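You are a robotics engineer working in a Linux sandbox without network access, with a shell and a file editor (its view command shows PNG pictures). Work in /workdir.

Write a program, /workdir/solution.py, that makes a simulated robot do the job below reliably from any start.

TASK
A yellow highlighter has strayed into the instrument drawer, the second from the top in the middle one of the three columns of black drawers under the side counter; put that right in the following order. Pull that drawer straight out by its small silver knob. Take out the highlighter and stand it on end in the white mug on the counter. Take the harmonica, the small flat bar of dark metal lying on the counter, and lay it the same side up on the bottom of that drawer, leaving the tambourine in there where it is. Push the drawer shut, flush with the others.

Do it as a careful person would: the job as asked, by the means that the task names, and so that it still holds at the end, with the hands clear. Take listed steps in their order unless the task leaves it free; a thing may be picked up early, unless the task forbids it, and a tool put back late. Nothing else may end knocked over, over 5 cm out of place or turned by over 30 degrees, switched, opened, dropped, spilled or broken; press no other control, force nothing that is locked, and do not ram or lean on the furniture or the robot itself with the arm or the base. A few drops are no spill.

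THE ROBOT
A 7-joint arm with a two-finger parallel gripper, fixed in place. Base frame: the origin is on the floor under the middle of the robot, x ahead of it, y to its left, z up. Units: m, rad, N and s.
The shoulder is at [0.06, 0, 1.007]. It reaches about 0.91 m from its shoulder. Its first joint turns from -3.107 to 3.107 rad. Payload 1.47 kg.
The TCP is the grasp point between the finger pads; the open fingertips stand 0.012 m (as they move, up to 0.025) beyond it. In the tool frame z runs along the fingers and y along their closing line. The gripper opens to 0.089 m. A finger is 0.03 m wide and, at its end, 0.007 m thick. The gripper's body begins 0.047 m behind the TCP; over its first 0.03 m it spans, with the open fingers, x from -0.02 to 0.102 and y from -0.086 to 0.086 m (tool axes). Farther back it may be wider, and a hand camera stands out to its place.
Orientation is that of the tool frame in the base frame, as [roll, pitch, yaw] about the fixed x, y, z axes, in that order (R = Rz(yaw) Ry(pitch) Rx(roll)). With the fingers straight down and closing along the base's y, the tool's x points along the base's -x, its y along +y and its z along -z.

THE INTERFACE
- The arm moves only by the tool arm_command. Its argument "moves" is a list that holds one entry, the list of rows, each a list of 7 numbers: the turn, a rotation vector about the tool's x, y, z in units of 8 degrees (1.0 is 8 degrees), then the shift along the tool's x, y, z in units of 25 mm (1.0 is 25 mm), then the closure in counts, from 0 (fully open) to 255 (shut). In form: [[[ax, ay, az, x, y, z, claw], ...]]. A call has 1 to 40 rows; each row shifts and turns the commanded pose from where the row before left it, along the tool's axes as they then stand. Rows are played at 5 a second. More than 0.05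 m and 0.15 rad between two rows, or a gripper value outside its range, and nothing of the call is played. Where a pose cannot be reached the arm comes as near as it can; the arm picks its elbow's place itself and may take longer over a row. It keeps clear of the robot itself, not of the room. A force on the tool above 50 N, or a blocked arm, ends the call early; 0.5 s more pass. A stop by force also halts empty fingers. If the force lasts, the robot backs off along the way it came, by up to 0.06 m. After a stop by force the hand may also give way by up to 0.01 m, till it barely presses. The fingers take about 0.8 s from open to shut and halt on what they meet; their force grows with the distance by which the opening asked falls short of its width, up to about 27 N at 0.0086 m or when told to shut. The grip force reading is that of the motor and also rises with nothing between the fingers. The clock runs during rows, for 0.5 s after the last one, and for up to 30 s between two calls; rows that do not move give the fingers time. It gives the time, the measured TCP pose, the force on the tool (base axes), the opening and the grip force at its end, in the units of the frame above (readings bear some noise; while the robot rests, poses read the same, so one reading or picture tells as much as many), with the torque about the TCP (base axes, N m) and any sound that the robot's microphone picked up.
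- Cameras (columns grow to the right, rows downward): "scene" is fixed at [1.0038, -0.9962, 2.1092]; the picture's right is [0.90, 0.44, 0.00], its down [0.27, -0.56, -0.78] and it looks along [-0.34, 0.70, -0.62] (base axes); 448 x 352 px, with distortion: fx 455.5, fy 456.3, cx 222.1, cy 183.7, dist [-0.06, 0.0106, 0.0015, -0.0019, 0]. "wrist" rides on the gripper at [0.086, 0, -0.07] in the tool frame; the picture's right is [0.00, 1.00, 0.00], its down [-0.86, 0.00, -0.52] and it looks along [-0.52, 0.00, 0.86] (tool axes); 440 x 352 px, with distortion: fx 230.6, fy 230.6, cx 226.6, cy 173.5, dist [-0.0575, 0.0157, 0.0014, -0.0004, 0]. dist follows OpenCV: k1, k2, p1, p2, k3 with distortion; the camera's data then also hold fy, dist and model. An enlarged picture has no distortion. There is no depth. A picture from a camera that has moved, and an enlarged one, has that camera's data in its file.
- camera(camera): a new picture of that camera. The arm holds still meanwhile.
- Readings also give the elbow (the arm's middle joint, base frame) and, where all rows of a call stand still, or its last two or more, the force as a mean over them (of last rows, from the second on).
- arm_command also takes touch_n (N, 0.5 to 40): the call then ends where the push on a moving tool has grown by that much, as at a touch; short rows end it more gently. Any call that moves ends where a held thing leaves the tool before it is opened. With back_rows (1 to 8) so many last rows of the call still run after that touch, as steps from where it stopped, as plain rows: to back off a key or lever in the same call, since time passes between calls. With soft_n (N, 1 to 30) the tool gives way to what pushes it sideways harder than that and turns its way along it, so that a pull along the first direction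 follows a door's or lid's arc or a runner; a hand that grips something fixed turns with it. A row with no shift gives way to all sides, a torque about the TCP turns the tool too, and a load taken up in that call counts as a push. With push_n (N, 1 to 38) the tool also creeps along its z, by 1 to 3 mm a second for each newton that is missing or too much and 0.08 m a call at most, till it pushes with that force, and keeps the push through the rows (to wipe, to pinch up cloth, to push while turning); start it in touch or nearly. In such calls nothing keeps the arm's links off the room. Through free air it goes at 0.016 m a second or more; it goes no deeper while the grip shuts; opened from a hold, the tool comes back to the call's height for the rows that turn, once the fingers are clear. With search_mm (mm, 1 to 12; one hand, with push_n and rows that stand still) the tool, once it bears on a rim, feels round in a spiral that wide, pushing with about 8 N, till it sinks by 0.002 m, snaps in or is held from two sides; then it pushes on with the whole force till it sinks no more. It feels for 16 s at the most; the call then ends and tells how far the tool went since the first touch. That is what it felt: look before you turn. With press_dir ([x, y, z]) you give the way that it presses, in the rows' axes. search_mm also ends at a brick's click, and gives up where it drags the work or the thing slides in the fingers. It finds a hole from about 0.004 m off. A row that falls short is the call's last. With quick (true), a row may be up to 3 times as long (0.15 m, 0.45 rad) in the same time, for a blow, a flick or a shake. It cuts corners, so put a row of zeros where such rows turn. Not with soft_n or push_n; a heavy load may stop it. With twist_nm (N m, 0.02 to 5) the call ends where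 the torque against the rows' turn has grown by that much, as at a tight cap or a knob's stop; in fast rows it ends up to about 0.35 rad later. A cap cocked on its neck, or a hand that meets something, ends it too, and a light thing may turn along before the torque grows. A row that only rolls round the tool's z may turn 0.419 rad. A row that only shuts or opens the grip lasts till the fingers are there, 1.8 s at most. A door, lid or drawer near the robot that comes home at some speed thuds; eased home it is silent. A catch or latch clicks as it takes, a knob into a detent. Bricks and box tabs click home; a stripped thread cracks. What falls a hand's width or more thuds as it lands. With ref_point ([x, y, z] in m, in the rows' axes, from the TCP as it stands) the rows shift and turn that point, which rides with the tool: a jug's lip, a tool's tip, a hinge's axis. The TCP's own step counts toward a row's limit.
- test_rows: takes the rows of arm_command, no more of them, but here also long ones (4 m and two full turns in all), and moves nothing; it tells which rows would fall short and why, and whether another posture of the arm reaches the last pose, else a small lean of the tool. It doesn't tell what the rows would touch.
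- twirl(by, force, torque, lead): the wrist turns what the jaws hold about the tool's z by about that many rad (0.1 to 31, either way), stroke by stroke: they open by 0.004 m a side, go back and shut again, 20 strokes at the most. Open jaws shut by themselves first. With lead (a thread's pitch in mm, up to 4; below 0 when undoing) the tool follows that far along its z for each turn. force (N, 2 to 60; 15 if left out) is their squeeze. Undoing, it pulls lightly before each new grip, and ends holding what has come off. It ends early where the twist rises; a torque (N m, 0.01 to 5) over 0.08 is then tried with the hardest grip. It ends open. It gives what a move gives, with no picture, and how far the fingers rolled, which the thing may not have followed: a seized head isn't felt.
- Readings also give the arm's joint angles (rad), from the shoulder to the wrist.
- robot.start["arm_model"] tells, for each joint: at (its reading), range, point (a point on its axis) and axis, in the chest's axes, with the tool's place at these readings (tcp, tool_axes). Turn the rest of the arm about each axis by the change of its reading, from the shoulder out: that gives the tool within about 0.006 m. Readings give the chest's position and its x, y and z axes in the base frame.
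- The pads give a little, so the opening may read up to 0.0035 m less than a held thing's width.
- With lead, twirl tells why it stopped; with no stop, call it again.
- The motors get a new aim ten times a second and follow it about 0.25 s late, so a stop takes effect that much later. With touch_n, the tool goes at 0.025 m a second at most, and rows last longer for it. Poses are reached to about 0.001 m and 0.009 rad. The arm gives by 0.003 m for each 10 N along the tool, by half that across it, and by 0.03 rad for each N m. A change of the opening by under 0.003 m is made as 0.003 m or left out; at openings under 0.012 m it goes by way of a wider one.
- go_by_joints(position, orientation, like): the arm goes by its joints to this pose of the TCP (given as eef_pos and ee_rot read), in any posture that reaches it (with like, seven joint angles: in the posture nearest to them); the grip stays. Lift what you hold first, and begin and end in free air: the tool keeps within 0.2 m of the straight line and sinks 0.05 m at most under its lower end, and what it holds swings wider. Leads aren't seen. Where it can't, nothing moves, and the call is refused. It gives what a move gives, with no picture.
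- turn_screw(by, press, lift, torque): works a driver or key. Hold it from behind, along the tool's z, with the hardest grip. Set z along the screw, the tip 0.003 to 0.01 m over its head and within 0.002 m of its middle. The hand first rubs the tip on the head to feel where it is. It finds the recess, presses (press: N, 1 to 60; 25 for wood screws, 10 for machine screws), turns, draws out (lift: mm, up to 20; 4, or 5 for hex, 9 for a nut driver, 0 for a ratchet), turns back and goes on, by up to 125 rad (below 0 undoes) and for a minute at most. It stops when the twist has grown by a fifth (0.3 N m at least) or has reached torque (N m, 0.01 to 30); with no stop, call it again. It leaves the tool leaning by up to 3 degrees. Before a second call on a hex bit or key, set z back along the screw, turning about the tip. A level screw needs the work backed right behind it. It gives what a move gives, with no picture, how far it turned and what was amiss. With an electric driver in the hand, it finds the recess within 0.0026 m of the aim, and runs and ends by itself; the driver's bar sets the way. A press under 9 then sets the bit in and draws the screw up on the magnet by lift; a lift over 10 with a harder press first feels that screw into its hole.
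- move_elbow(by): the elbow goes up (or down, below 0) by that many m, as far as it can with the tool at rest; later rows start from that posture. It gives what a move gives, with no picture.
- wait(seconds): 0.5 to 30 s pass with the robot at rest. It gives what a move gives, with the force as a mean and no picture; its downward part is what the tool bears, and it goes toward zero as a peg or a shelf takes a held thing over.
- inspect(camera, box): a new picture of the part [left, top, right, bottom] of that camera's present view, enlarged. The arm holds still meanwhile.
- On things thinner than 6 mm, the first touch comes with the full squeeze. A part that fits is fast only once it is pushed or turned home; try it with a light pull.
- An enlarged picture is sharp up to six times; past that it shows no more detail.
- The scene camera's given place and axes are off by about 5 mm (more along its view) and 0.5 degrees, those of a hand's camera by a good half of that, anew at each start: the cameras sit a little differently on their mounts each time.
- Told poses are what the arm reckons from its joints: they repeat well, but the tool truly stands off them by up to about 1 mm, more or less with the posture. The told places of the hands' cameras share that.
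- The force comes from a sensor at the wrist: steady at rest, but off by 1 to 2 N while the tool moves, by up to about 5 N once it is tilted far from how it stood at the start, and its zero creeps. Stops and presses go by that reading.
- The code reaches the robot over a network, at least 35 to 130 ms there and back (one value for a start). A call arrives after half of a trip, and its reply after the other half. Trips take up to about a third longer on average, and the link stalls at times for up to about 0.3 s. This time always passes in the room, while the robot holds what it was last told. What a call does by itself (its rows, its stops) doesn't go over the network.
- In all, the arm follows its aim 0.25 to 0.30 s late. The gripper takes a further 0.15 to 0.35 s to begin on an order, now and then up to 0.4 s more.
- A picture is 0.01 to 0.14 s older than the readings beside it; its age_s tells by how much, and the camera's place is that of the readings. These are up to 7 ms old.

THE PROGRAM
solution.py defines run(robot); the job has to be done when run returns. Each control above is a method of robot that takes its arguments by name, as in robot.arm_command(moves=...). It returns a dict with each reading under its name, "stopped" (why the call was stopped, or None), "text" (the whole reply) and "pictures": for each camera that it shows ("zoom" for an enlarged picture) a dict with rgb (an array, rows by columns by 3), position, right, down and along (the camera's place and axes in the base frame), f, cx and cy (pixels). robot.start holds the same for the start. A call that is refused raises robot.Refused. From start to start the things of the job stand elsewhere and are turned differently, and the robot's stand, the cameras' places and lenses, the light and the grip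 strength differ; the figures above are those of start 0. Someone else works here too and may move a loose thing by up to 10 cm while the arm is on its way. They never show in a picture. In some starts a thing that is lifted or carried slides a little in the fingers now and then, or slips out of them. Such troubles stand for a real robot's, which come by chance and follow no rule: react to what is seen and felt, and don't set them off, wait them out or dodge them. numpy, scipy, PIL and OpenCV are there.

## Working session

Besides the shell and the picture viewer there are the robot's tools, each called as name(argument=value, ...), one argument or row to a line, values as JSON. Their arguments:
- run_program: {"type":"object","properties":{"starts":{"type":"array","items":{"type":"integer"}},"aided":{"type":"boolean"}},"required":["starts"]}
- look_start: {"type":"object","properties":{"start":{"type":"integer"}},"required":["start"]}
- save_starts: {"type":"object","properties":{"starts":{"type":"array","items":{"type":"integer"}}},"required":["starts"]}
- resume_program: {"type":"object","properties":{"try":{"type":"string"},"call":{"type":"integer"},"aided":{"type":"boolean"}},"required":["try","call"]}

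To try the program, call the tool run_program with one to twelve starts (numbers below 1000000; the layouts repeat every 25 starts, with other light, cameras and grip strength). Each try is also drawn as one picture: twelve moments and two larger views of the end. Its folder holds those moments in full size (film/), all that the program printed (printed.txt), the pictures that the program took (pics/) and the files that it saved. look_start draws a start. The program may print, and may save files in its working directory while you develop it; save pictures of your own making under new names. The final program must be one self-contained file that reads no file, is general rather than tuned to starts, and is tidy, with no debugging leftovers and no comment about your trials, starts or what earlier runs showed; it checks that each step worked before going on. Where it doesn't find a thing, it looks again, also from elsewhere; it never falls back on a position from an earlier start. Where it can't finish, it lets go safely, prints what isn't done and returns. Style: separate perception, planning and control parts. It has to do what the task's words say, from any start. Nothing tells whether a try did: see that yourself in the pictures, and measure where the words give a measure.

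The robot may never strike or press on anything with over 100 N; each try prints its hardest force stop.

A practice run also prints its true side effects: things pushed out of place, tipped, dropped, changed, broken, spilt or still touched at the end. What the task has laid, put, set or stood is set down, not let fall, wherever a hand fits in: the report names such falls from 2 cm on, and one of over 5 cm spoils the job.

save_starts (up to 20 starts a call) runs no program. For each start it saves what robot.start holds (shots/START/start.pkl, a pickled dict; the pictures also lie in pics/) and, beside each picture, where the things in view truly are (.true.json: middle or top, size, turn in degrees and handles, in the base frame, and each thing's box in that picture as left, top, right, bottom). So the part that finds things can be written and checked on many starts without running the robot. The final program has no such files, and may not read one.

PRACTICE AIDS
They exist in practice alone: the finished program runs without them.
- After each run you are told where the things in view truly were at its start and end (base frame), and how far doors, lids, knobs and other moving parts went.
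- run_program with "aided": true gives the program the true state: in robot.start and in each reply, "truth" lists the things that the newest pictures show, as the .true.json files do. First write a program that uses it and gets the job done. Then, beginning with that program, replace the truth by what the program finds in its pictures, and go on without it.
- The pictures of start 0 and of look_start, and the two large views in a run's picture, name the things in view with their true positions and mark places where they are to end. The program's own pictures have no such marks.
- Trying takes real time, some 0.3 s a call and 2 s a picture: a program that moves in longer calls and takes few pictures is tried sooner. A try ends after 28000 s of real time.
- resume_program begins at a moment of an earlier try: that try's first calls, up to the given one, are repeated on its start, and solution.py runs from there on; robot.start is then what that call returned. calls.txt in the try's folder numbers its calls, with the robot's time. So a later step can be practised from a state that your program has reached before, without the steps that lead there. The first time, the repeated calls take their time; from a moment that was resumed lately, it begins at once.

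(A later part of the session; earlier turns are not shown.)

```bash
cd /workdir; ls; wc -l src/*.py; cat src/p0_head.py
```

```text
dev
pics
runs
shots
solution.py
src
src_v1
src_v2
src_v3
src_v4
src_v5
start0
   143 src/p0_head.py
   555 src/p1_perception.py
   785 src/p2_plan.py
   188 src/p3_control.py
   478 src/p4_job.py
  2149 total
"""Swap a stray highlighter in the instrument drawer for the harmonica on the counter.

The parts, in order: geometry helpers, perception, planning, control, and the job itself.

All but the last layer of control works in the cabinet frame. Its origin is on the floor under the
knob of the shut instrument drawer, x points into the cabinet, y to the left along it and z up.
The program finds that frame in its pictures; only the shapes of things are written down here.
"""
import itertools
from collections import deque
from contextlib import suppress
from dataclasses import dataclass, field, replace

import cv2
import numpy as np
from scipy import ndimage, optimize
from scipy.spatial.transform import Rotation

# Shapes of the furniture, in metres, in the cabinet frame.
COLUMN_PITCH = 0.395
KNOB_HEIGHTS = (0.753, 0.576, 0.399, 0.222)
KNOB_Z = KNOB_HEIGHTS[1]
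FRONT_X = 0.023
COUNTER_Z = 0.88
COUNTER_X = (-0.02, 0.41)
FREE_COUNTER = ((-0.01, 0.04), (0.37, 0.54))  # corners of the stretch between jug and headphones
SLIDING_ROOM = ((0.05, 0.12), (0.23, 0.45))  # the part of it that a thing may be drawn to
DRAWER_TRAVEL = 0.26
DRAWER_FLOOR_Z = 0.504
DRAWER_HALF_WIDTH = 0.173
DRAWER_INSIDE_X = (0.053, 0.35)  # when shut
OPEN_SPACE = ((-0.3, -0.05, 0.8), (-0.1, 0.35, 1.08))  # corners of the free air before the counter
COUNTER_THINGS = (  # boxes round what stands beside that stretch, as spans along x, y and z
    ((0.0, 0.155), (-0.12, 0.035), (COUNTER_Z, 1.04)),  # water jug
    ((-0.01, 0.4), (-0.7, -0.13), (COUNTER_Z, 1.02)),  # mixer
    ((0.21, 0.4), (-0.15, 0.06), (COUNTER_Z, 1.25)),  # lamp
    ((0.07, 0.3), (0.58, 0.8), (COUNTER_Z, 0.95)),  # headphones
    ((0.26, 0.38), (0.49, 0.61), (COUNTER_Z, 0.9)),  # foot of the microphone's boom
)

# Shapes of the loose things.
MUG_RADIUS, MUG_WALL, MUG_HEIGHT, MUG_FLOOR = 0.039, 0.004, 0.095, 0.008
MUG_HANDLE_REACH = 0.077
UPRIGHT_SPREAD, LEANING_SPREAD = 0.018, 0.045  # how far from the mug's axis the highlighter in it reaches
HARMONICA_SIZE = (0.102, 0.028, 0.021)
TIPPED_SIZE = (0.102, 0.021, 0.028)  # of the harmonica when it lies on a narrow side
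HIGHLIGHTER_SIZE = (0.1225, 0.016, 0.016)
TAMBOURINE_RADIUS, TAMBOURINE_HEIGHT = 0.104, 0.048

# The hand.
FULL_OPENING = 0.0889
PAD_HALF_WIDTH = 0.016
HAND_CAMERA = np.array([0.086, 0, -0.07])
RELEASE_PLAY = 0.016  # how far the fingers open beyond a thing that they let go

X, Y, Z = np.eye(3)


class Trouble(Exception):
    """A step cannot be done, or did not work."""


class Slip(Trouble):
    """What the hand held has left it."""


@dataclass
class Bar:
    """A long thing that lies on a level surface."""
    centre: np.ndarray
    yaw: float
    size: tuple

    @property
    def ground(self):
        return self.centre[2] - self.size[2] / 2

    @property
    def frame(self):
        return pose(self.centre, turn(Z, self.yaw))


@dataclass
class Mug:
    foot: np.ndarray  # the middle of its base
    handle_yaw: float
    spread: float = LEANING_SPREAD


# ======================================================================================
# Geometry
# ======================================================================================

def unit(v):
    v = np.asarray(v, float)
    return v / np.linalg.norm(v, axis=-1, keepdims=True)


def level(angle):
    """The level unit vector at this angle from x."""
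    return np.array([np.cos(angle), np.sin(angle), 0.0])


def turn(axis, angle):
    return Rotation.from_rotvec(np.asarray(axis, float) * angle).as_matrix()


def pose(position, axes=np.eye(3)):
    result = np.eye(4)
    result[:3, :3], result[:3, 3] = axes, position
    return result


def shifted(frame, by):
    return pose(frame[:3, 3] + by, frame[:3, :3])


def apply(frame, points):
    return np.asarray(points, float) @ frame[:3, :3].T + frame[:3, 3]


def gap_between(first, second):
    """How far apart two poses are: (distance, angle)."""
    change = np.linalg.inv(first) @ second
    return np.linalg.norm(change[:3, 3]), Rotation.from_matrix(change[:3, :3]).magnitude()


def hand_axes(heading, lean):
    """Fingers leaning from straight down toward a heading, closing level; the camera trails."""
    z = level(heading) * np.sin(lean) - Z * np.cos(lean)
    y = np.cross(Z, level(heading))
    return np.column_stack([np.cross(y, z), y, z])


def poses_between(start, end, step, swing):
    """Poses on the straight way from start (left out) to end, at most step and swing apart."""
    rotation = Rotation.from_matrix(start[:3, :3].T @ end[:3, :3]).as_rotvec()
    shift = end[:3, 3] - start[:3, 3]
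    count = int(np.ceil(max(np.linalg.norm(shift) / step, np.linalg.norm(rotation) / swing, 1)))
    return [pose(start[:3, 3] + shift * t, start[:3, :3] @ turn(rotation, t))
            for t in np.arange(1, count + 1) / count]
```

```bash
cd /workdir; cat src/p1_perception.py
```

```text
# ======================================================================================
# Perception
# ======================================================================================

class View:
    """A picture with its camera, placed in the working frame."""

    def __init__(self, picture, base, offset=0):
        self.rgb = np.asarray(picture["rgb"], np.float32)
        self.grey = self.rgb.mean(2)
        self.size = np.array(self.grey.shape[::-1])
        self.position = apply(base, picture["position"]) + offset
        self.axes = np.array([picture["right"], picture["down"], picture["along"]]) @ base[:3, :3].T
        self.focal = np.array([picture["f"], picture.get("fy", picture["f"])])
        self.middle = np.array([picture["cx"], picture["cy"]])
        self.distortion = np.array(picture.get("dist", np.zeros(5)), float)
        self.free = np.ones(self.grey.shape, np.uint8)  # 0 where something known is in the way
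        self.layers = {}

    def distort(self, flat):
        k1, k2, p1, p2, k3 = self.distortion
        x, y = flat[..., 0], flat[..., 1]
        r2 = np.minimum(x * x + y * y, 2.0)
        gain = 1 + r2 * (k1 + r2 * (k2 + r2 * k3))
        return np.stack([x * gain + 2 * p1 * x * y + p2 * (r2 + 2 * x * x),
                         y * gain + 2 * p2 * x * y + p1 * (r2 + 2 * y * y)], -1)

    def pixels(self, points):
        """Where points show in the picture; those behind the camera fall far outside it."""
        seen = (np.asarray(points, float) - self.position) @ self.axes.T
        flat = np.clip(seen[..., :2] / np.maximum(seen[..., 2:], 1e-4), -3, 3)
        return self.distort(flat) * self.focal + self.middle

    def rays(self, pixels):
        flat = target = (np.asarray(pixels, float) - self.middle) / self.focal
        for _ in range(10):
            flat = flat + target - self.distort(flat)
        return unit(flat @ self.axes[:2] + self.axes[2])

    def on_level(self, pixels, height):
        """The points at a given height that pixels show."""
        rays = self.rays(pixels)
        return self.position + rays * (height - self.position[2]) / rays[..., 2:]

    def holds(self, pixels, border=0):
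        return ((pixels >= border) & (pixels <= self.size - 1 - border)).all(-1)

    def sample(self, layer, pixels):
        """The values of a layer of this picture at any pixels."""
        return ndimage.map_coordinates(layer, [pixels[..., 1], pixels[..., 0]], order=1, mode="nearest")

    def pixel_size(self, point):
        """The length that one pixel spans at a point."""
        return np.linalg.norm(point - self.position) / self.focal[0]

    def region(self, points):
        """The pixels that a convex thing with these points covers."""
        covered = np.zeros(self.grey.shape, np.uint8)
        points = points[(points - self.position) @ self.axes[2] > 0.02]
        if len(points):
            cv2.fillConvexPoly(covered, cv2.convexHull(self.pixels(points).round().astype(np.int32)), 1)
        return covered > 0

    def hide(self, points):
        """Leaves out of account what lies behind a convex thing with these points."""
        self.free[self.region(points)] = 0

    def hide_balls(self, balls):
        """The same for a thing that is covered by balls (x, y, z, radius)."""
        spokes = unit(grid(*[(-1, 0, 1)] * 3) + 1e-9)
        self.hide((balls[:, None, :3] + spokes * balls[:, None, 3:]).reshape(-1, 3))

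    def yellowness(self, blur):
        """How surely (0 to 1) each pixel shows the highlighter's yellow, blurred over so many pixels."""
        blur = max(round(2 * blur) / 2, 0.7)
        if blur not in self.layers:
            red, green, blue = np.moveaxis(cv2.GaussianBlur(self.rgb, (0, 0), 0.7), -1, 0)
            purity = (np.minimum(red, green) - blue) / (np.maximum(red, green) + 15)
            self.layers[blur] = cv2.GaussianBlur(np.clip((purity - 0.26) / 0.14, 0, 1), (0, 0), blur)
        return self.layers[blur]

    def edges(self, blur, slack):
        """For each of 12 directions across an edge, how plainly (0 to 1) one runs within slack pixels."""
        if (blur, slack) not in self.layers:
            tones = cv2.GaussianBlur(np.log(self.rgb + 40), (0, 0), blur) * (2.5 * blur)
            down, right = np.gradient(tones, axis=(0, 1))
            xx, xy, yy = (right * right).mean(2), (right * down).mean(2), (down * down).mean(2)
            disc = cv2.getStructuringElement(cv2.MORPH_ELLIPSE, (2 * slack + 1,) * 2)
            layers = []
            for angle in np.arange(12) * np.pi / 12:
                aligned = (xx - yy) * float(np.cos(2 * angle)) + 2 * xy * float(np.sin(2 * angle))
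                step = np.sqrt(np.maximum(0, aligned - 0.5 * (xx + yy)) * 2)
                layers.append(cv2.dilate(step / (step + 0.08), disc))
            self.layers[blur, slack] = np.array(layers)
        return self.layers[blur, slack]

    def edge_support(self, points, tangents, blur, slack=0):
        """How plainly an edge shows along each piece of a line, and whether that piece is in sight."""
        pixels = self.pixels(points)
        run = self.pixels(points + 0.001 * tangents) - pixels
        direction = np.round(np.arctan2(run[..., 0], -run[..., 1]) * 12 / np.pi).astype(int) % 12
        column, row = np.moveaxis(np.clip(pixels, 0, self.size - 1.001), -1, 0)
        left, top = column.astype(int), row.astype(int)
        layers, u, v = self.edges(blur, slack), column - left, row - top
        support = ((1 - v) * ((1 - u) * layers[direction, top, left] + u * layers[direction, top, left + 1])
                   + v * ((1 - u) * layers[direction, top + 1, left] + u * layers[direction, top + 1, left + 1]))
        return support, self.holds(pixels, 1) & (self.free[top, left] > 0)


def edge_score(view, outline, tolerance):
    """How well outlines lie on edges: 0 for none or out of sight, below 0 for plainly not there.

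    An outline is (points, tangents, weights); the tolerance is in metres.
    """
    points, tangents, weights = outline
    pixel = view.pixel_size(points.reshape(-1, 3).mean(0))
    blur = float(np.clip(np.round(2 * 0.0008 / pixel) / 2, 1, 3))
    support, in_sight = view.edge_support(points, tangents, blur, int(min(tolerance / pixel, 12)))
    return (in_sight * (weights * support - 0.3 * np.maximum(weights, 0))).sum(-1) / np.maximum(weights, 0).sum(-1)


def best_fit(score, seeds, steps):
    """The parameters with the highest score(parameters, tolerance), and that score.

    The seeds lie about the steps apart; the first of these is a length. The best distinct seeds
    each climb on ever finer steps.
    """
    seeds, steps = np.asarray(seeds, float), np.asarray(steps, float)
    scores = np.concatenate([score(part, 0.6 * steps[0])
                             for part in np.array_split(seeds, 1 + len(seeds) // 3000)])
    climbers = []
    for seed in seeds[np.argsort(-scores)[:600]]:
        if len(climbers) < 16 and all((np.abs(seed - other) > 1.1 * steps).any() for other in climbers):
            climbers.append(seed)
    climbers = np.array(climbers)
    moves = np.array(list(itertools.product((0, -1, 1), repeat=len(steps))))
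    for fineness in (1, 0.5, 0.5, 0.25, 0.25, 0.25, 0.12, 0.12, 0.12, 0.06, 0.06, 0.06):
        trials = climbers[:, None] + moves * steps * fineness
        scores = score(trials.reshape(-1, len(steps)), 0.5 * fineness * steps[0]).reshape(len(trials), -1)
        climbers = trials[np.arange(len(trials)), scores.argmax(1)]
    scores = score(climbers, 0)
    best_fit.rival = max([sc for c, sc in zip(climbers, scores) if np.linalg.norm((c - climbers[scores.argmax()])[:2]) > 0.03] + [-1])  #DEV
    return climbers[scores.argmax()], scores.max()


def grid(*axes):
    return np.stack(np.meshgrid(*axes, indexing="ij"), -1).reshape(-1, len(axes))


def around(place, reach):
    """The square area that reaches so far round a place."""
    return place[:2] - reach, place[:2] + reach


def spots_in(area, step):
    """Places that cover an area, given as two opposite corners."""
    return [np.arange(low, high + step / 2, step) for low, high in zip(*area)]


# ---- The hand camera -----------------------------------------------------------------

# Edges of a wide-open finger that stand out against the room, as (from, to) in the tool frame.
FINGER_EDGES = (
    ((-0.015, 0.0444, -0.022), (-0.015, 0.0444, 0.008)),
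    ((-0.012, 0.0444, 0.0112), (0.012, 0.0444, 0.0112)),
    ((0.015, 0.047, 0.0115), (0.015, 0.0505, 0.0115)),
    ((0.015, 0.0522, -0.002), (0.015, 0.0522, 0.009)),
    ((0.015, 0.0532, -0.022), (0.015, 0.0532, -0.008)),
)


def camera_offset(views):
    """How far the hand camera sits from its told place, by views (in the tool frame) of the open fingers."""
    lines = np.array([np.linspace(*edge, 8) * (1, side, 1) for edge in FINGER_EDGES for side in (-1, 1)])
    points, tangents = lines.reshape(-1, 3), np.repeat(unit(lines[:, 1] - lines[:, 0]), 8, axis=0)

    def score(offsets, tolerance):
        outline = points - offsets[:, None], tangents, np.ones(len(points))
        return sum(edge_score(view, outline, tolerance) for view in views) - 200 * (offsets ** 2).sum(1)

    offset, plainness = best_fit(score, grid(*[np.arange(-0.009, 0.0091, 0.0015)] * 3), [0.0015] * 3)
    camera_offset.plain = plainness / len(views)  #DEV
    return offset if plainness > 0.15 * len(views) else np.zeros(3)


# ---- The mug -------------------------------------------------------------------------

def mug_outline(view, feet):
    """The rim's two edges, the sides and the near edge of the base, for mugs at these places."""
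    feet = np.column_stack([feet, np.full(len(feet), COUNTER_Z)])[:, None]
    toward = view.position - feet
    bearing = np.arctan2(toward[..., 1], toward[..., 0])
    flank = np.arccos(np.minimum(1, MUG_RADIUS / np.linalg.norm(toward[..., :2], axis=-1)))
    circle, rise = np.arange(20) * np.pi / 10, np.linspace(0.015, 0.08, 6)
    parts = [(bearing + circle, MUG_RADIUS, MUG_HEIGHT - 0.0015, False),
             (bearing + circle, MUG_RADIUS - MUG_WALL, MUG_HEIGHT - 0.0015, False),
             (bearing + flank * np.linspace(-0.8, 0.8, 7), MUG_RADIUS - 0.001, 0.002, False),
             (bearing + flank + 0 * rise, MUG_RADIUS, rise, True),
             (bearing - flank + 0 * rise, MUG_RADIUS, rise, True)]
    points, tangents = [], []
    for angles, radius, height, upright in parts:
        outward = np.stack([np.cos(angles), np.sin(angles), 0 * angles], -1)
        points.append(feet + outward * radius + np.multiply.outer(height, Z))
        tangents.append(Z + 0 * outward if upright else np.cross(Z, outward))
    points, tangents = np.concatenate(points, 1), np.concatenate(tangents, 1)
    return points, tangents, np.ones(points.shape[:2])


def handle_outline(view, foot, yaws):
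    """The two edges of the handle's bow as the camera sees them, less what the mug's body hides."""
    bow, wide, tall, thick = np.linspace(-1.25, 1.25, 12)[:, None], 0.031, 0.032, 0.0125
    outward = np.column_stack([np.cos(yaws), np.sin(yaws), 0 * yaws])[:, None]
    middle = foot + outward * (0.04 + wide * np.cos(bow)) + Z * (0.0515 + tall * np.sin(bow))
    tangents = unit(-outward * wide * np.sin(bow) + Z * tall * np.cos(bow))
    across = thick / 2 * unit(np.cross(tangents, middle - view.position))
    points = np.concatenate([middle + across, middle - across], 1)
    sight = points[..., None, :] + unit(view.position - points)[..., None, :] * np.arange(0.01, 0.15, 0.005)[:, None]
    inside = ((np.linalg.norm((sight - foot)[..., :2], axis=-1) < MUG_RADIUS + 0.004)
              & (sight[..., 2] < COUNTER_Z + MUG_HEIGHT + 0.004))
    return points, np.concatenate([tangents, tangents], 1), np.where(inside.any(-1), 1e-6, 1.0)


def find_mug(view, area):
    """The middle of the base of the mug that stands in an area of the counter, and how plainly it shows."""
    place, plainness = best_fit(lambda feet, tolerance: edge_score(view, mug_outline(view, feet), tolerance),
                                grid(*spots_in(area, 0.007)), (0.007, 0.007))
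    return np.append(place, COUNTER_Z), plainness


def find_handle(views, foot):
    """The yaw of the mug's handle, and by how much that yaw fits better than any far from it."""
    yaws, scores = np.radians(np.arange(0, 360, 3)), 0
    for view in views:
        outline = handle_outline(view, foot, yaws)
        scores = scores + (edge_score(view, outline, 0.001) + 0.07) * outline[2].mean(1)
    scores = ndimage.gaussian_filter1d(scores, 1, mode="wrap")
    yaw = yaws[scores.argmax()]
    return yaw, scores.max() - scores[np.cos(yaws - yaw) < 0.8].max()


def mug_hull(mug):
    """Two convex sets of points: the mug's body and its handle."""
    rim = np.array([level(angle) for angle in np.arange(16) * np.pi / 8]) * (MUG_RADIUS + 0.004)
    outward, side = level(mug.handle_yaw), level(mug.handle_yaw + np.pi / 2)
    handle = [outward * reach + side * half + Z * height for half in (-0.01, 0.01) for reach, height in
              ((MUG_RADIUS, 0.01), (MUG_RADIUS, 0.09), (MUG_HANDLE_REACH, 0.03), (MUG_HANDLE_REACH, 0.075))]
    return mug.foot + np.vstack([rim, rim + Z * (MUG_HEIGHT + 0.002)]), mug.foot + np.array(handle)


# ---- The harmonica -------------------------------------------------------------------

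# Its edges: (axis that they lie across, how far out, how high, places along them, weights). The weights
# hold where that side faces away from the camera, is seen edge-on, and faces it. Edges round the
# harmonica and past its ends count against it.
ACROSS, ALONG, PAST = np.linspace(-0.009, 0.009, 4), np.linspace(-0.04, 0.04, 9), (-0.07, -0.061, 0.061, 0.07)
HARMONICA_EDGES = (
    (0, 0.049, 0.006, ACROSS, (1.5, 1.5, 1.5)),
    (0, 0.051, -0.005, ACROSS, (0, 0, 1)),
    (0, 0.063, 0.0, ACROSS, (-0.8, -0.8, -0.8)),
    (1, 0.0115, 0.009, ALONG, (1, 0, 0)),
    (1, 0.0135, 0.005, ALONG, (0, 1, 1)),
    (1, 0.0135, -0.005, ALONG, (0, 0, 0.7)),
    (1, 0.022, 0.009, ALONG, (-0.4, -0.4, 0)),
    (1, 0.022, -0.01, ALONG, (0, 0, -0.4)),
    (1, 0.0115, 0.009, PAST, (-1.5, 0, 0)),
    (1, 0.0135, 0.003, PAST, (0, -1.5, -1.5)),
)


def harmonica_outline(view, frames):
    """The edges of the covers and of the comb between them, for each of the harmonica's frames."""
    eye = np.einsum("nab,na->nb", frames[:, :3, :3], view.position - frames[:, :3, 3])
    points, tangents, weights = [], [], []
    for (axis, out, height, spread, (away, edge_on, toward)), sign in itertools.product(HARMONICA_EDGES, (-1, 1)):
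        normal, tangent = sign * np.eye(3)[axis], np.eye(3)[1 - axis]
        slope = (eye @ normal - HARMONICA_SIZE[axis] / 2) / eye[:, 2].clip(0.01)
        weight = np.interp(slope, (-0.45, -0.15, 0, 0.2), (away, edge_on, edge_on, toward))
        points.append(normal * out + Z * height + np.outer(spread, tangent))
        tangents.append(np.tile(tangent, (len(spread), 1)))
        weights.append(np.outer(weight, np.ones(len(spread))))
    rotations = frames[:, :3, :3].transpose(0, 2, 1)
    return (np.vstack(points) @ rotations + frames[:, None, :3, 3], np.vstack(tangents) @ rotations,
            np.hstack(weights))


def lying_frames(places, height):
    """The frames of things that lie level at these (x, y, yaw)."""
    frames = np.tile(np.eye(4), (len(places), 1, 1))
    frames[:, :3, :3] = Rotation.from_rotvec(np.outer(places[:, 2], Z)).as_matrix()
    frames[:, :2, 3], frames[:, 2, 3] = places[:, :2], height
    return frames


def find_harmonica(view, area, ground):
    """The harmonica whose middle lies in an area at the ground's height, and how plainly it shows."""
    height = ground + HARMONICA_SIZE[2] / 2

    def score(places, tolerance):
        return edge_score(view, harmonica_outline(view, lying_frames(places, height)), tolerance)

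    seeds = grid(*spots_in(area, 0.008), np.arange(16) * np.pi / 16)
    (x, y, yaw), plainness = best_fit(score, seeds, (0.008, 0.008, np.pi / 16))
    return Bar(np.array([x, y, height]), yaw, HARMONICA_SIZE), plainness


# ---- The highlighter and the tambourine ----------------------------------------------

LABEL_ENDS = (-0.049, 0.0095)  # of the white label, along the highlighter toward its cap


def highlighter_score(view, frames, tolerance):
    """How well the highlighter's yellow ends, its white label and its sides fit each of its frames."""
    half, radius = HIGHLIGHTER_SIZE[0] / 2, HIGHLIGHTER_SIZE[1] / 2
    along = np.arange(-half - 0.009, half + 0.01, 0.002)
    axis = frames[:, None, :3, 0]
    middles = frames[:, None, :3, 3] + along[:, None] * axis
    side = unit(np.cross(axis, view.position - middles))
    front = np.cross(side, axis)
    yellow = (np.abs(along) < half) & ((along < LABEL_ENDS[0]) | (along > LABEL_ENDS[1]))
    layer = view.yellowness(tolerance / view.pixel_size(frames[:, :3, 3].mean(0)))

    def agreement(points, expected):
        pixels = view.pixels(points)
        in_sight = view.holds(pixels) & (view.sample(view.free, pixels) > 0)
        return (in_sight * view.sample(layer, pixels) * np.where(expected, 1, -1)).sum(-1) / yellow.sum()

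    colour = agreement(middles + radius * front, yellow)
    colour += sum(agreement(middles + sign * (radius + 0.003 + tolerance) * side, False) for sign in (-1, 1)) / 2
    sides = np.concatenate([(middles + sign * radius * side)[:, 6:-6:3] for sign in (-1, 1)], 1)
    return 0.5 * colour + edge_score(view, (sides, axis, np.ones(sides.shape[1])), tolerance)


def find_highlighter(view, area, ground):
    """The highlighter that lies in an area, its yaw toward the cap, and how plainly it shows."""
    height = ground + HIGHLIGHTER_SIZE[2] / 2
    places = view.on_level(np.argwhere(view.yellowness(0) * view.free > 0.8)[:, ::-1], height)[:, :2]
    places = places[((places > np.subtract(area[0], 0.06)) & (places < np.add(area[1], 0.06))).all(1)]
    if len(places) < 12:
        return None, 0
    caps = np.unique(np.round(places / 0.006), axis=0) * 0.006
    seeds = [(*(cap - 0.035 * level(yaw)[:2]), yaw) for cap in caps for yaw in np.arange(40) * np.pi / 20]
    (x, y, yaw), plainness = best_fit(
        lambda lying, tolerance: highlighter_score(view, lying_frames(lying, height), tolerance),
        seeds, (0.006, 0.006, 0.1))
    return Bar(np.array([x, y, height]), yaw, HIGHLIGHTER_SIZE), plainness


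def pivoted(held, changes):
    """A held thing's frames after it has slid (along the tool's x and z) and pivoted between the pads."""
    changes = np.atleast_2d(changes)
    moves = np.tile(np.eye(4), (len(changes), 1, 1))
    moves[:, :3, :3] = Rotation.from_rotvec(np.outer(changes[:, 2], Y)).as_matrix()
    pinch = 0.02 * Z
    moves[:, :3, 3] = pinch - moves[:, :3, :3] @ pinch + np.outer(changes[:, 0], X) + np.outer(changes[:, 1], Z)
    return moves @ held


def find_held_highlighter(view, held):
    """The held highlighter's frame, from a view in the tool frame; the old one if the view fits none.

    The camera looks along the gap between the pads, so each row of the picture cuts across the
    highlighter. The width of yellow in it tells which part that is and how far away.
    """
    half, radius = HIGHLIGHTER_SIZE[0] / 2, HIGHLIGHTER_SIZE[1] / 2
    rows, middle = np.arange(2, view.size[1] - 2, 2), int(view.pixels(0.02 * Z)[0])
    rays = view.rays(np.column_stack([np.full(len(rows), middle), rows]))
    pixel_angles = np.linalg.norm(view.rays(np.column_stack([np.full(len(rows), middle + 1), rows])) - rays, axis=1)
    widths = view.yellowness(0)[rows, middle - 40:middle + 41].sum(1) * pixel_angles
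    if (widths > 0.05).sum() < 12:
        return held

    def misfit(changes, ramp):
        frames = pivoted(held, changes)
        eye = np.einsum("nab,na->nb", frames[:, :3, :3], view.position - frames[:, :3, 3])
        sight = rays @ frames[:, :3, :3]
        closing = np.maximum(1e-3, -sight[..., 2] * np.sign(eye[:, 2:]))
        reach = np.abs(eye[:, 2:]) / closing
        on_axis, on_skin = (eye[:, :1] + (reach - depth / closing) * sight[..., 0] for depth in (0, radius))
        inside = np.minimum(half - np.minimum(np.abs(on_axis), np.abs(on_skin)),
                            np.maximum(LABEL_ENDS[0] - on_skin, on_skin - LABEL_ENDS[1]))
        expected = np.clip(0.5 + inside / (0.001 + 2 * ramp), 0, 1) * 2 * radius / np.maximum(reach, 0.02)
        return np.sqrt(np.abs(expected - widths) + 0.002).mean(1) - np.sqrt(0.002)

    def score(changes, tolerance):
        return -misfit(changes, tolerance) - 0.004 * np.linalg.norm(changes / (0.01, 0.01, 0.2), axis=1) ** 0.7

    seeds = grid(np.arange(-0.03, 0.031, 0.003), np.arange(-0.009, 0.013, 0.003), np.arange(-1.5, 1.51, 0.06))
    change, _ = best_fit(score, seeds, (0.003, 0.003, 0.06))
    log('held change', change, misfit(change, 0)[0].round(3))  #DEV
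    return pivoted(held, change)[0] if misfit(change, 0)[0] < 0.06 else held


def highlighter_spread(view, mug):
    """How far from the mug's axis the highlighter in it reaches, by its yellow top; 0 if that does not show."""
    ring = np.array([level(angle) for angle in np.arange(12) * np.pi / 6])

    def yellow_area(*circles):
        region = view.region(mug.foot + np.vstack([ring * radius + Z * height for radius, height in circles]))
        return (view.yellowness(0)[region] > 0.5).sum() * view.pixel_size(mug.foot + Z * 0.12) ** 2

    anywhere = yellow_area((MUG_RADIUS - MUG_WALL, MUG_HEIGHT), (LEANING_SPREAD + 0.01, 0.135))
    upright = yellow_area((UPRIGHT_SPREAD, 0.12), (UPRIGHT_SPREAD, 0.135))
    log('yellow', round(anywhere * 1e6), round(upright * 1e6))  #DEV
    if anywhere < 6e-5:
        return 0
    return UPRIGHT_SPREAD if upright > 0.95 * anywhere else LEANING_SPREAD


def circle_outline(centres, radius, normal):
    first = unit(np.cross(normal, Y))
    spokes = np.array([turn(normal, angle) @ first for angle in np.arange(36) * np.pi / 18])
    return centres[:, None] + radius * spokes, np.cross(normal, spokes), np.ones(len(spokes))


def find_tambourine(view, area):
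    """The middle of the tambourine's skin, and how plainly it shows."""
    height, radius = DRAWER_FLOOR_Z + TAMBOURINE_HEIGHT - 0.004, TAMBOURINE_RADIUS - 0.005

    def score(places, tolerance):
        centres = np.column_stack([places, np.full(len(places), height)])
        return edge_score(view, circle_outline(centres, radius, Z), tolerance)

    return best_fit(score, grid(*spots_in(area, 0.008)), (0.008, 0.008))


def tambourine_hull(centre):
    rim = np.array([level(angle) for angle in np.arange(24) * np.pi / 12]) * (TAMBOURINE_RADIUS + 0.008)
    return np.append(centre, DRAWER_FLOOR_Z) + np.vstack([rim, rim + Z * TAMBOURINE_HEIGHT])


@dataclass(frozen=True)
class Kind:
    """One of the two bars that the job moves, and how it is told in a view."""
    name: str
    size: tuple
    find: object
    plain: float  # the least plainness that counts as seeing it


HIGHLIGHTER = Kind("highlighter", HIGHLIGHTER_SIZE, find_highlighter, 0.65)
HARMONICA = Kind("harmonica", HARMONICA_SIZE, find_harmonica, 0.1)
TIPPED_HARMONICA = Kind("harmonica", TIPPED_SIZE, find_harmonica, 0.1)


# ---- The cabinet ---------------------------------------------------------------------

KNOBS = np.array([(-0.005, y, z) for y in (-COLUMN_PITCH, 0, COLUMN_PITCH) for z in KNOB_HEIGHTS])


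def specks(view):
    """The pixels of small bright spots on a black ground, which is how the knobs show."""
    smooth = ndimage.gaussian_filter(view.grey, 0.7)
    offsets = np.hypot(*np.mgrid[-8:9, -8:9])
    ring = (offsets > 5.5) & (offsets < 7)
    ground = ndimage.percentile_filter(smooth, 85, footprint=ring)
    rise = smooth - ground
    peaks = (smooth == ndimage.maximum_filter(smooth, 9)) & (ground < 0.25 * np.percentile(smooth, 97))
    found = np.argwhere(peaks & (rise > 8 + 0.4 * ground))
    found = found[np.argsort(-rise[tuple(found.T)] / (10 + ground[tuple(found.T)]))][:40]
    pixels = []
    for row, column in found:
        rows, columns = slice(max(row - 4, 0), row + 5), slice(max(column - 4, 0), column + 5)
        weights = np.clip(smooth[rows, columns] - ground[row, column] - 0.15 * rise[row, column], 0, 25)
        pixels.append(np.array(ndimage.center_of_mass(weights))[::-1] + (columns.start, rows.start))
    return np.reshape(pixels, (-1, 2))


def find_knob(view, expected):
    """The place of the drawer's knob, seen from close by, and how plainly it shows."""

    def score(shifts, tolerance):
        outline = circle_outline(expected + shifts, 0.008, unit(view.position - expected))
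        return edge_score(view, outline, tolerance) - 2 * np.abs(shifts[:, 0]) - 20 * np.abs(shifts[:, 2])

    seeds = grid(np.arange(-0.04, 0.041, 0.004), np.arange(-0.02, 0.021, 0.002), [0])
    shift, plainness = best_fit(score, seeds, (0.002, 0.002, 0.002))
    return expected + shift, plainness


def placed(points, frames):
    """Points of the cabinet under each of several level frames (x, y, yaw)."""
    x, y, yaw = np.moveaxis(np.asarray(frames)[..., None], -2, 0)
    cos, sin = np.cos(yaw), np.sin(yaw)
    px, py, pz = points.T
    return np.stack([x + cos * px - sin * py, y + sin * px + cos * py, pz + 0 * x], -1)


def cabinet_guesses(views, spots, robot):
    """The frames (x, y, yaw) that put two of the spots on knobs of different columns."""
    feet = np.concatenate([view.on_level(pixels, height)[:, :2]
                           for view, pixels in zip(views, spots) for height in KNOB_HEIGHTS])
    feet = feet[np.linalg.norm(feet - robot, axis=1) < 1.5]
    guesses = []
    for right, left in itertools.permutations(feet, 2):
        span = np.linalg.norm(left - right)
        columns = round(span / COLUMN_PITCH)
        if columns in (1, 2) and abs(span - columns * COLUMN_PITCH) < 0.04:
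            along = (left - right) / span
            inward = np.array([along[1], -along[0]])
            if inward @ (right - robot) > 0.2:
                for offset in (0,) if columns == 2 else (-0.5, 0.5):
                    middle = (left + right) / 2 + along * offset * COLUMN_PITCH
                    guesses.append((*middle, np.arctan2(inward[1], inward[0])))
    return np.reshape(guesses, (-1, 3))


def find_cabinet(views, robot):
    """The cabinet's frame from the grid of its knobs, or None where the views leave doubt.

    It is sure only of a grid whose place in the row of columns is beyond doubt: knobs of both
    outer columns show, or the black fronts end where that grid says that they do.
    """
    spots = [specks(view) for view in views]
    guesses = cabinet_guesses(views, spots, robot[:2])
    if not len(guesses):
        return None
    seen = [(view, pixels) for view, pixels in zip(views, spots) if len(pixels)]

    def misses(frames):
        """For each view and knob, the angle from the knob to the nearest spot, as a vector."""
        result = []
        for view, pixels in seen:
            apart = (view.pixels(placed(KNOBS, frames))[..., None, :] - pixels) / view.focal
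            nearest = np.linalg.norm(apart, axis=-1).argmin(-1)
            result.append(np.take_along_axis(apart, nearest[..., None, None], -2)[..., 0, :])
        return np.stack(result, -3)

    def hits(frames):
        return np.maximum(0, 1 - (misses(frames) ** 2).sum(-1) / 0.025 ** 2)

    def fit(frame):
        for _ in range(2):
            matched = hits(frame) > 0
            frame = optimize.least_squares(lambda f: misses(f)[matched].ravel(), frame,
                                           loss="soft_l1", f_scale=0.006).x
        return frame

    def merit(frame):
        unseen = hits(frame).reshape(len(seen), 3, -1).sum((0, 2)) < 1.5
        fronts = grid([FRONT_X], np.linspace(-0.55, 0.55, 12), (0.3, 0.4, 0.5))[np.repeat(unseen, 12)]
        pale = 0
        for view in views:
            pixels = view.pixels(placed(fronts, frame))
            pale += (view.holds(pixels) & (view.sample(view.grey, pixels) > 0.22 * np.percentile(view.grey, 97))).sum()
        return hits(frame).sum() - 0.25 * pale

    best = max((fit(guess) for guess in guesses[np.argsort(-hits(guesses).sum((1, 2)))[:12]]), key=merit)
    sideways = np.array([-np.sin(best[2]), np.cos(best[2]), 0]) * COLUMN_PITCH
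    lead = merit(best) - max(merit(best + sideways), merit(best - sideways))
    log('cab', (hits(best) > 0).reshape(-1, 3, 4).sum(2).tolist(), round(merit(best), 1), round(lead, 1), [len(s) for s in spots])  #DEV
    if hits(best).sum() < 4 or lead < 1.5:
        return None
    return pose((*best[:2], 0), turn(Z, best[2]))
```

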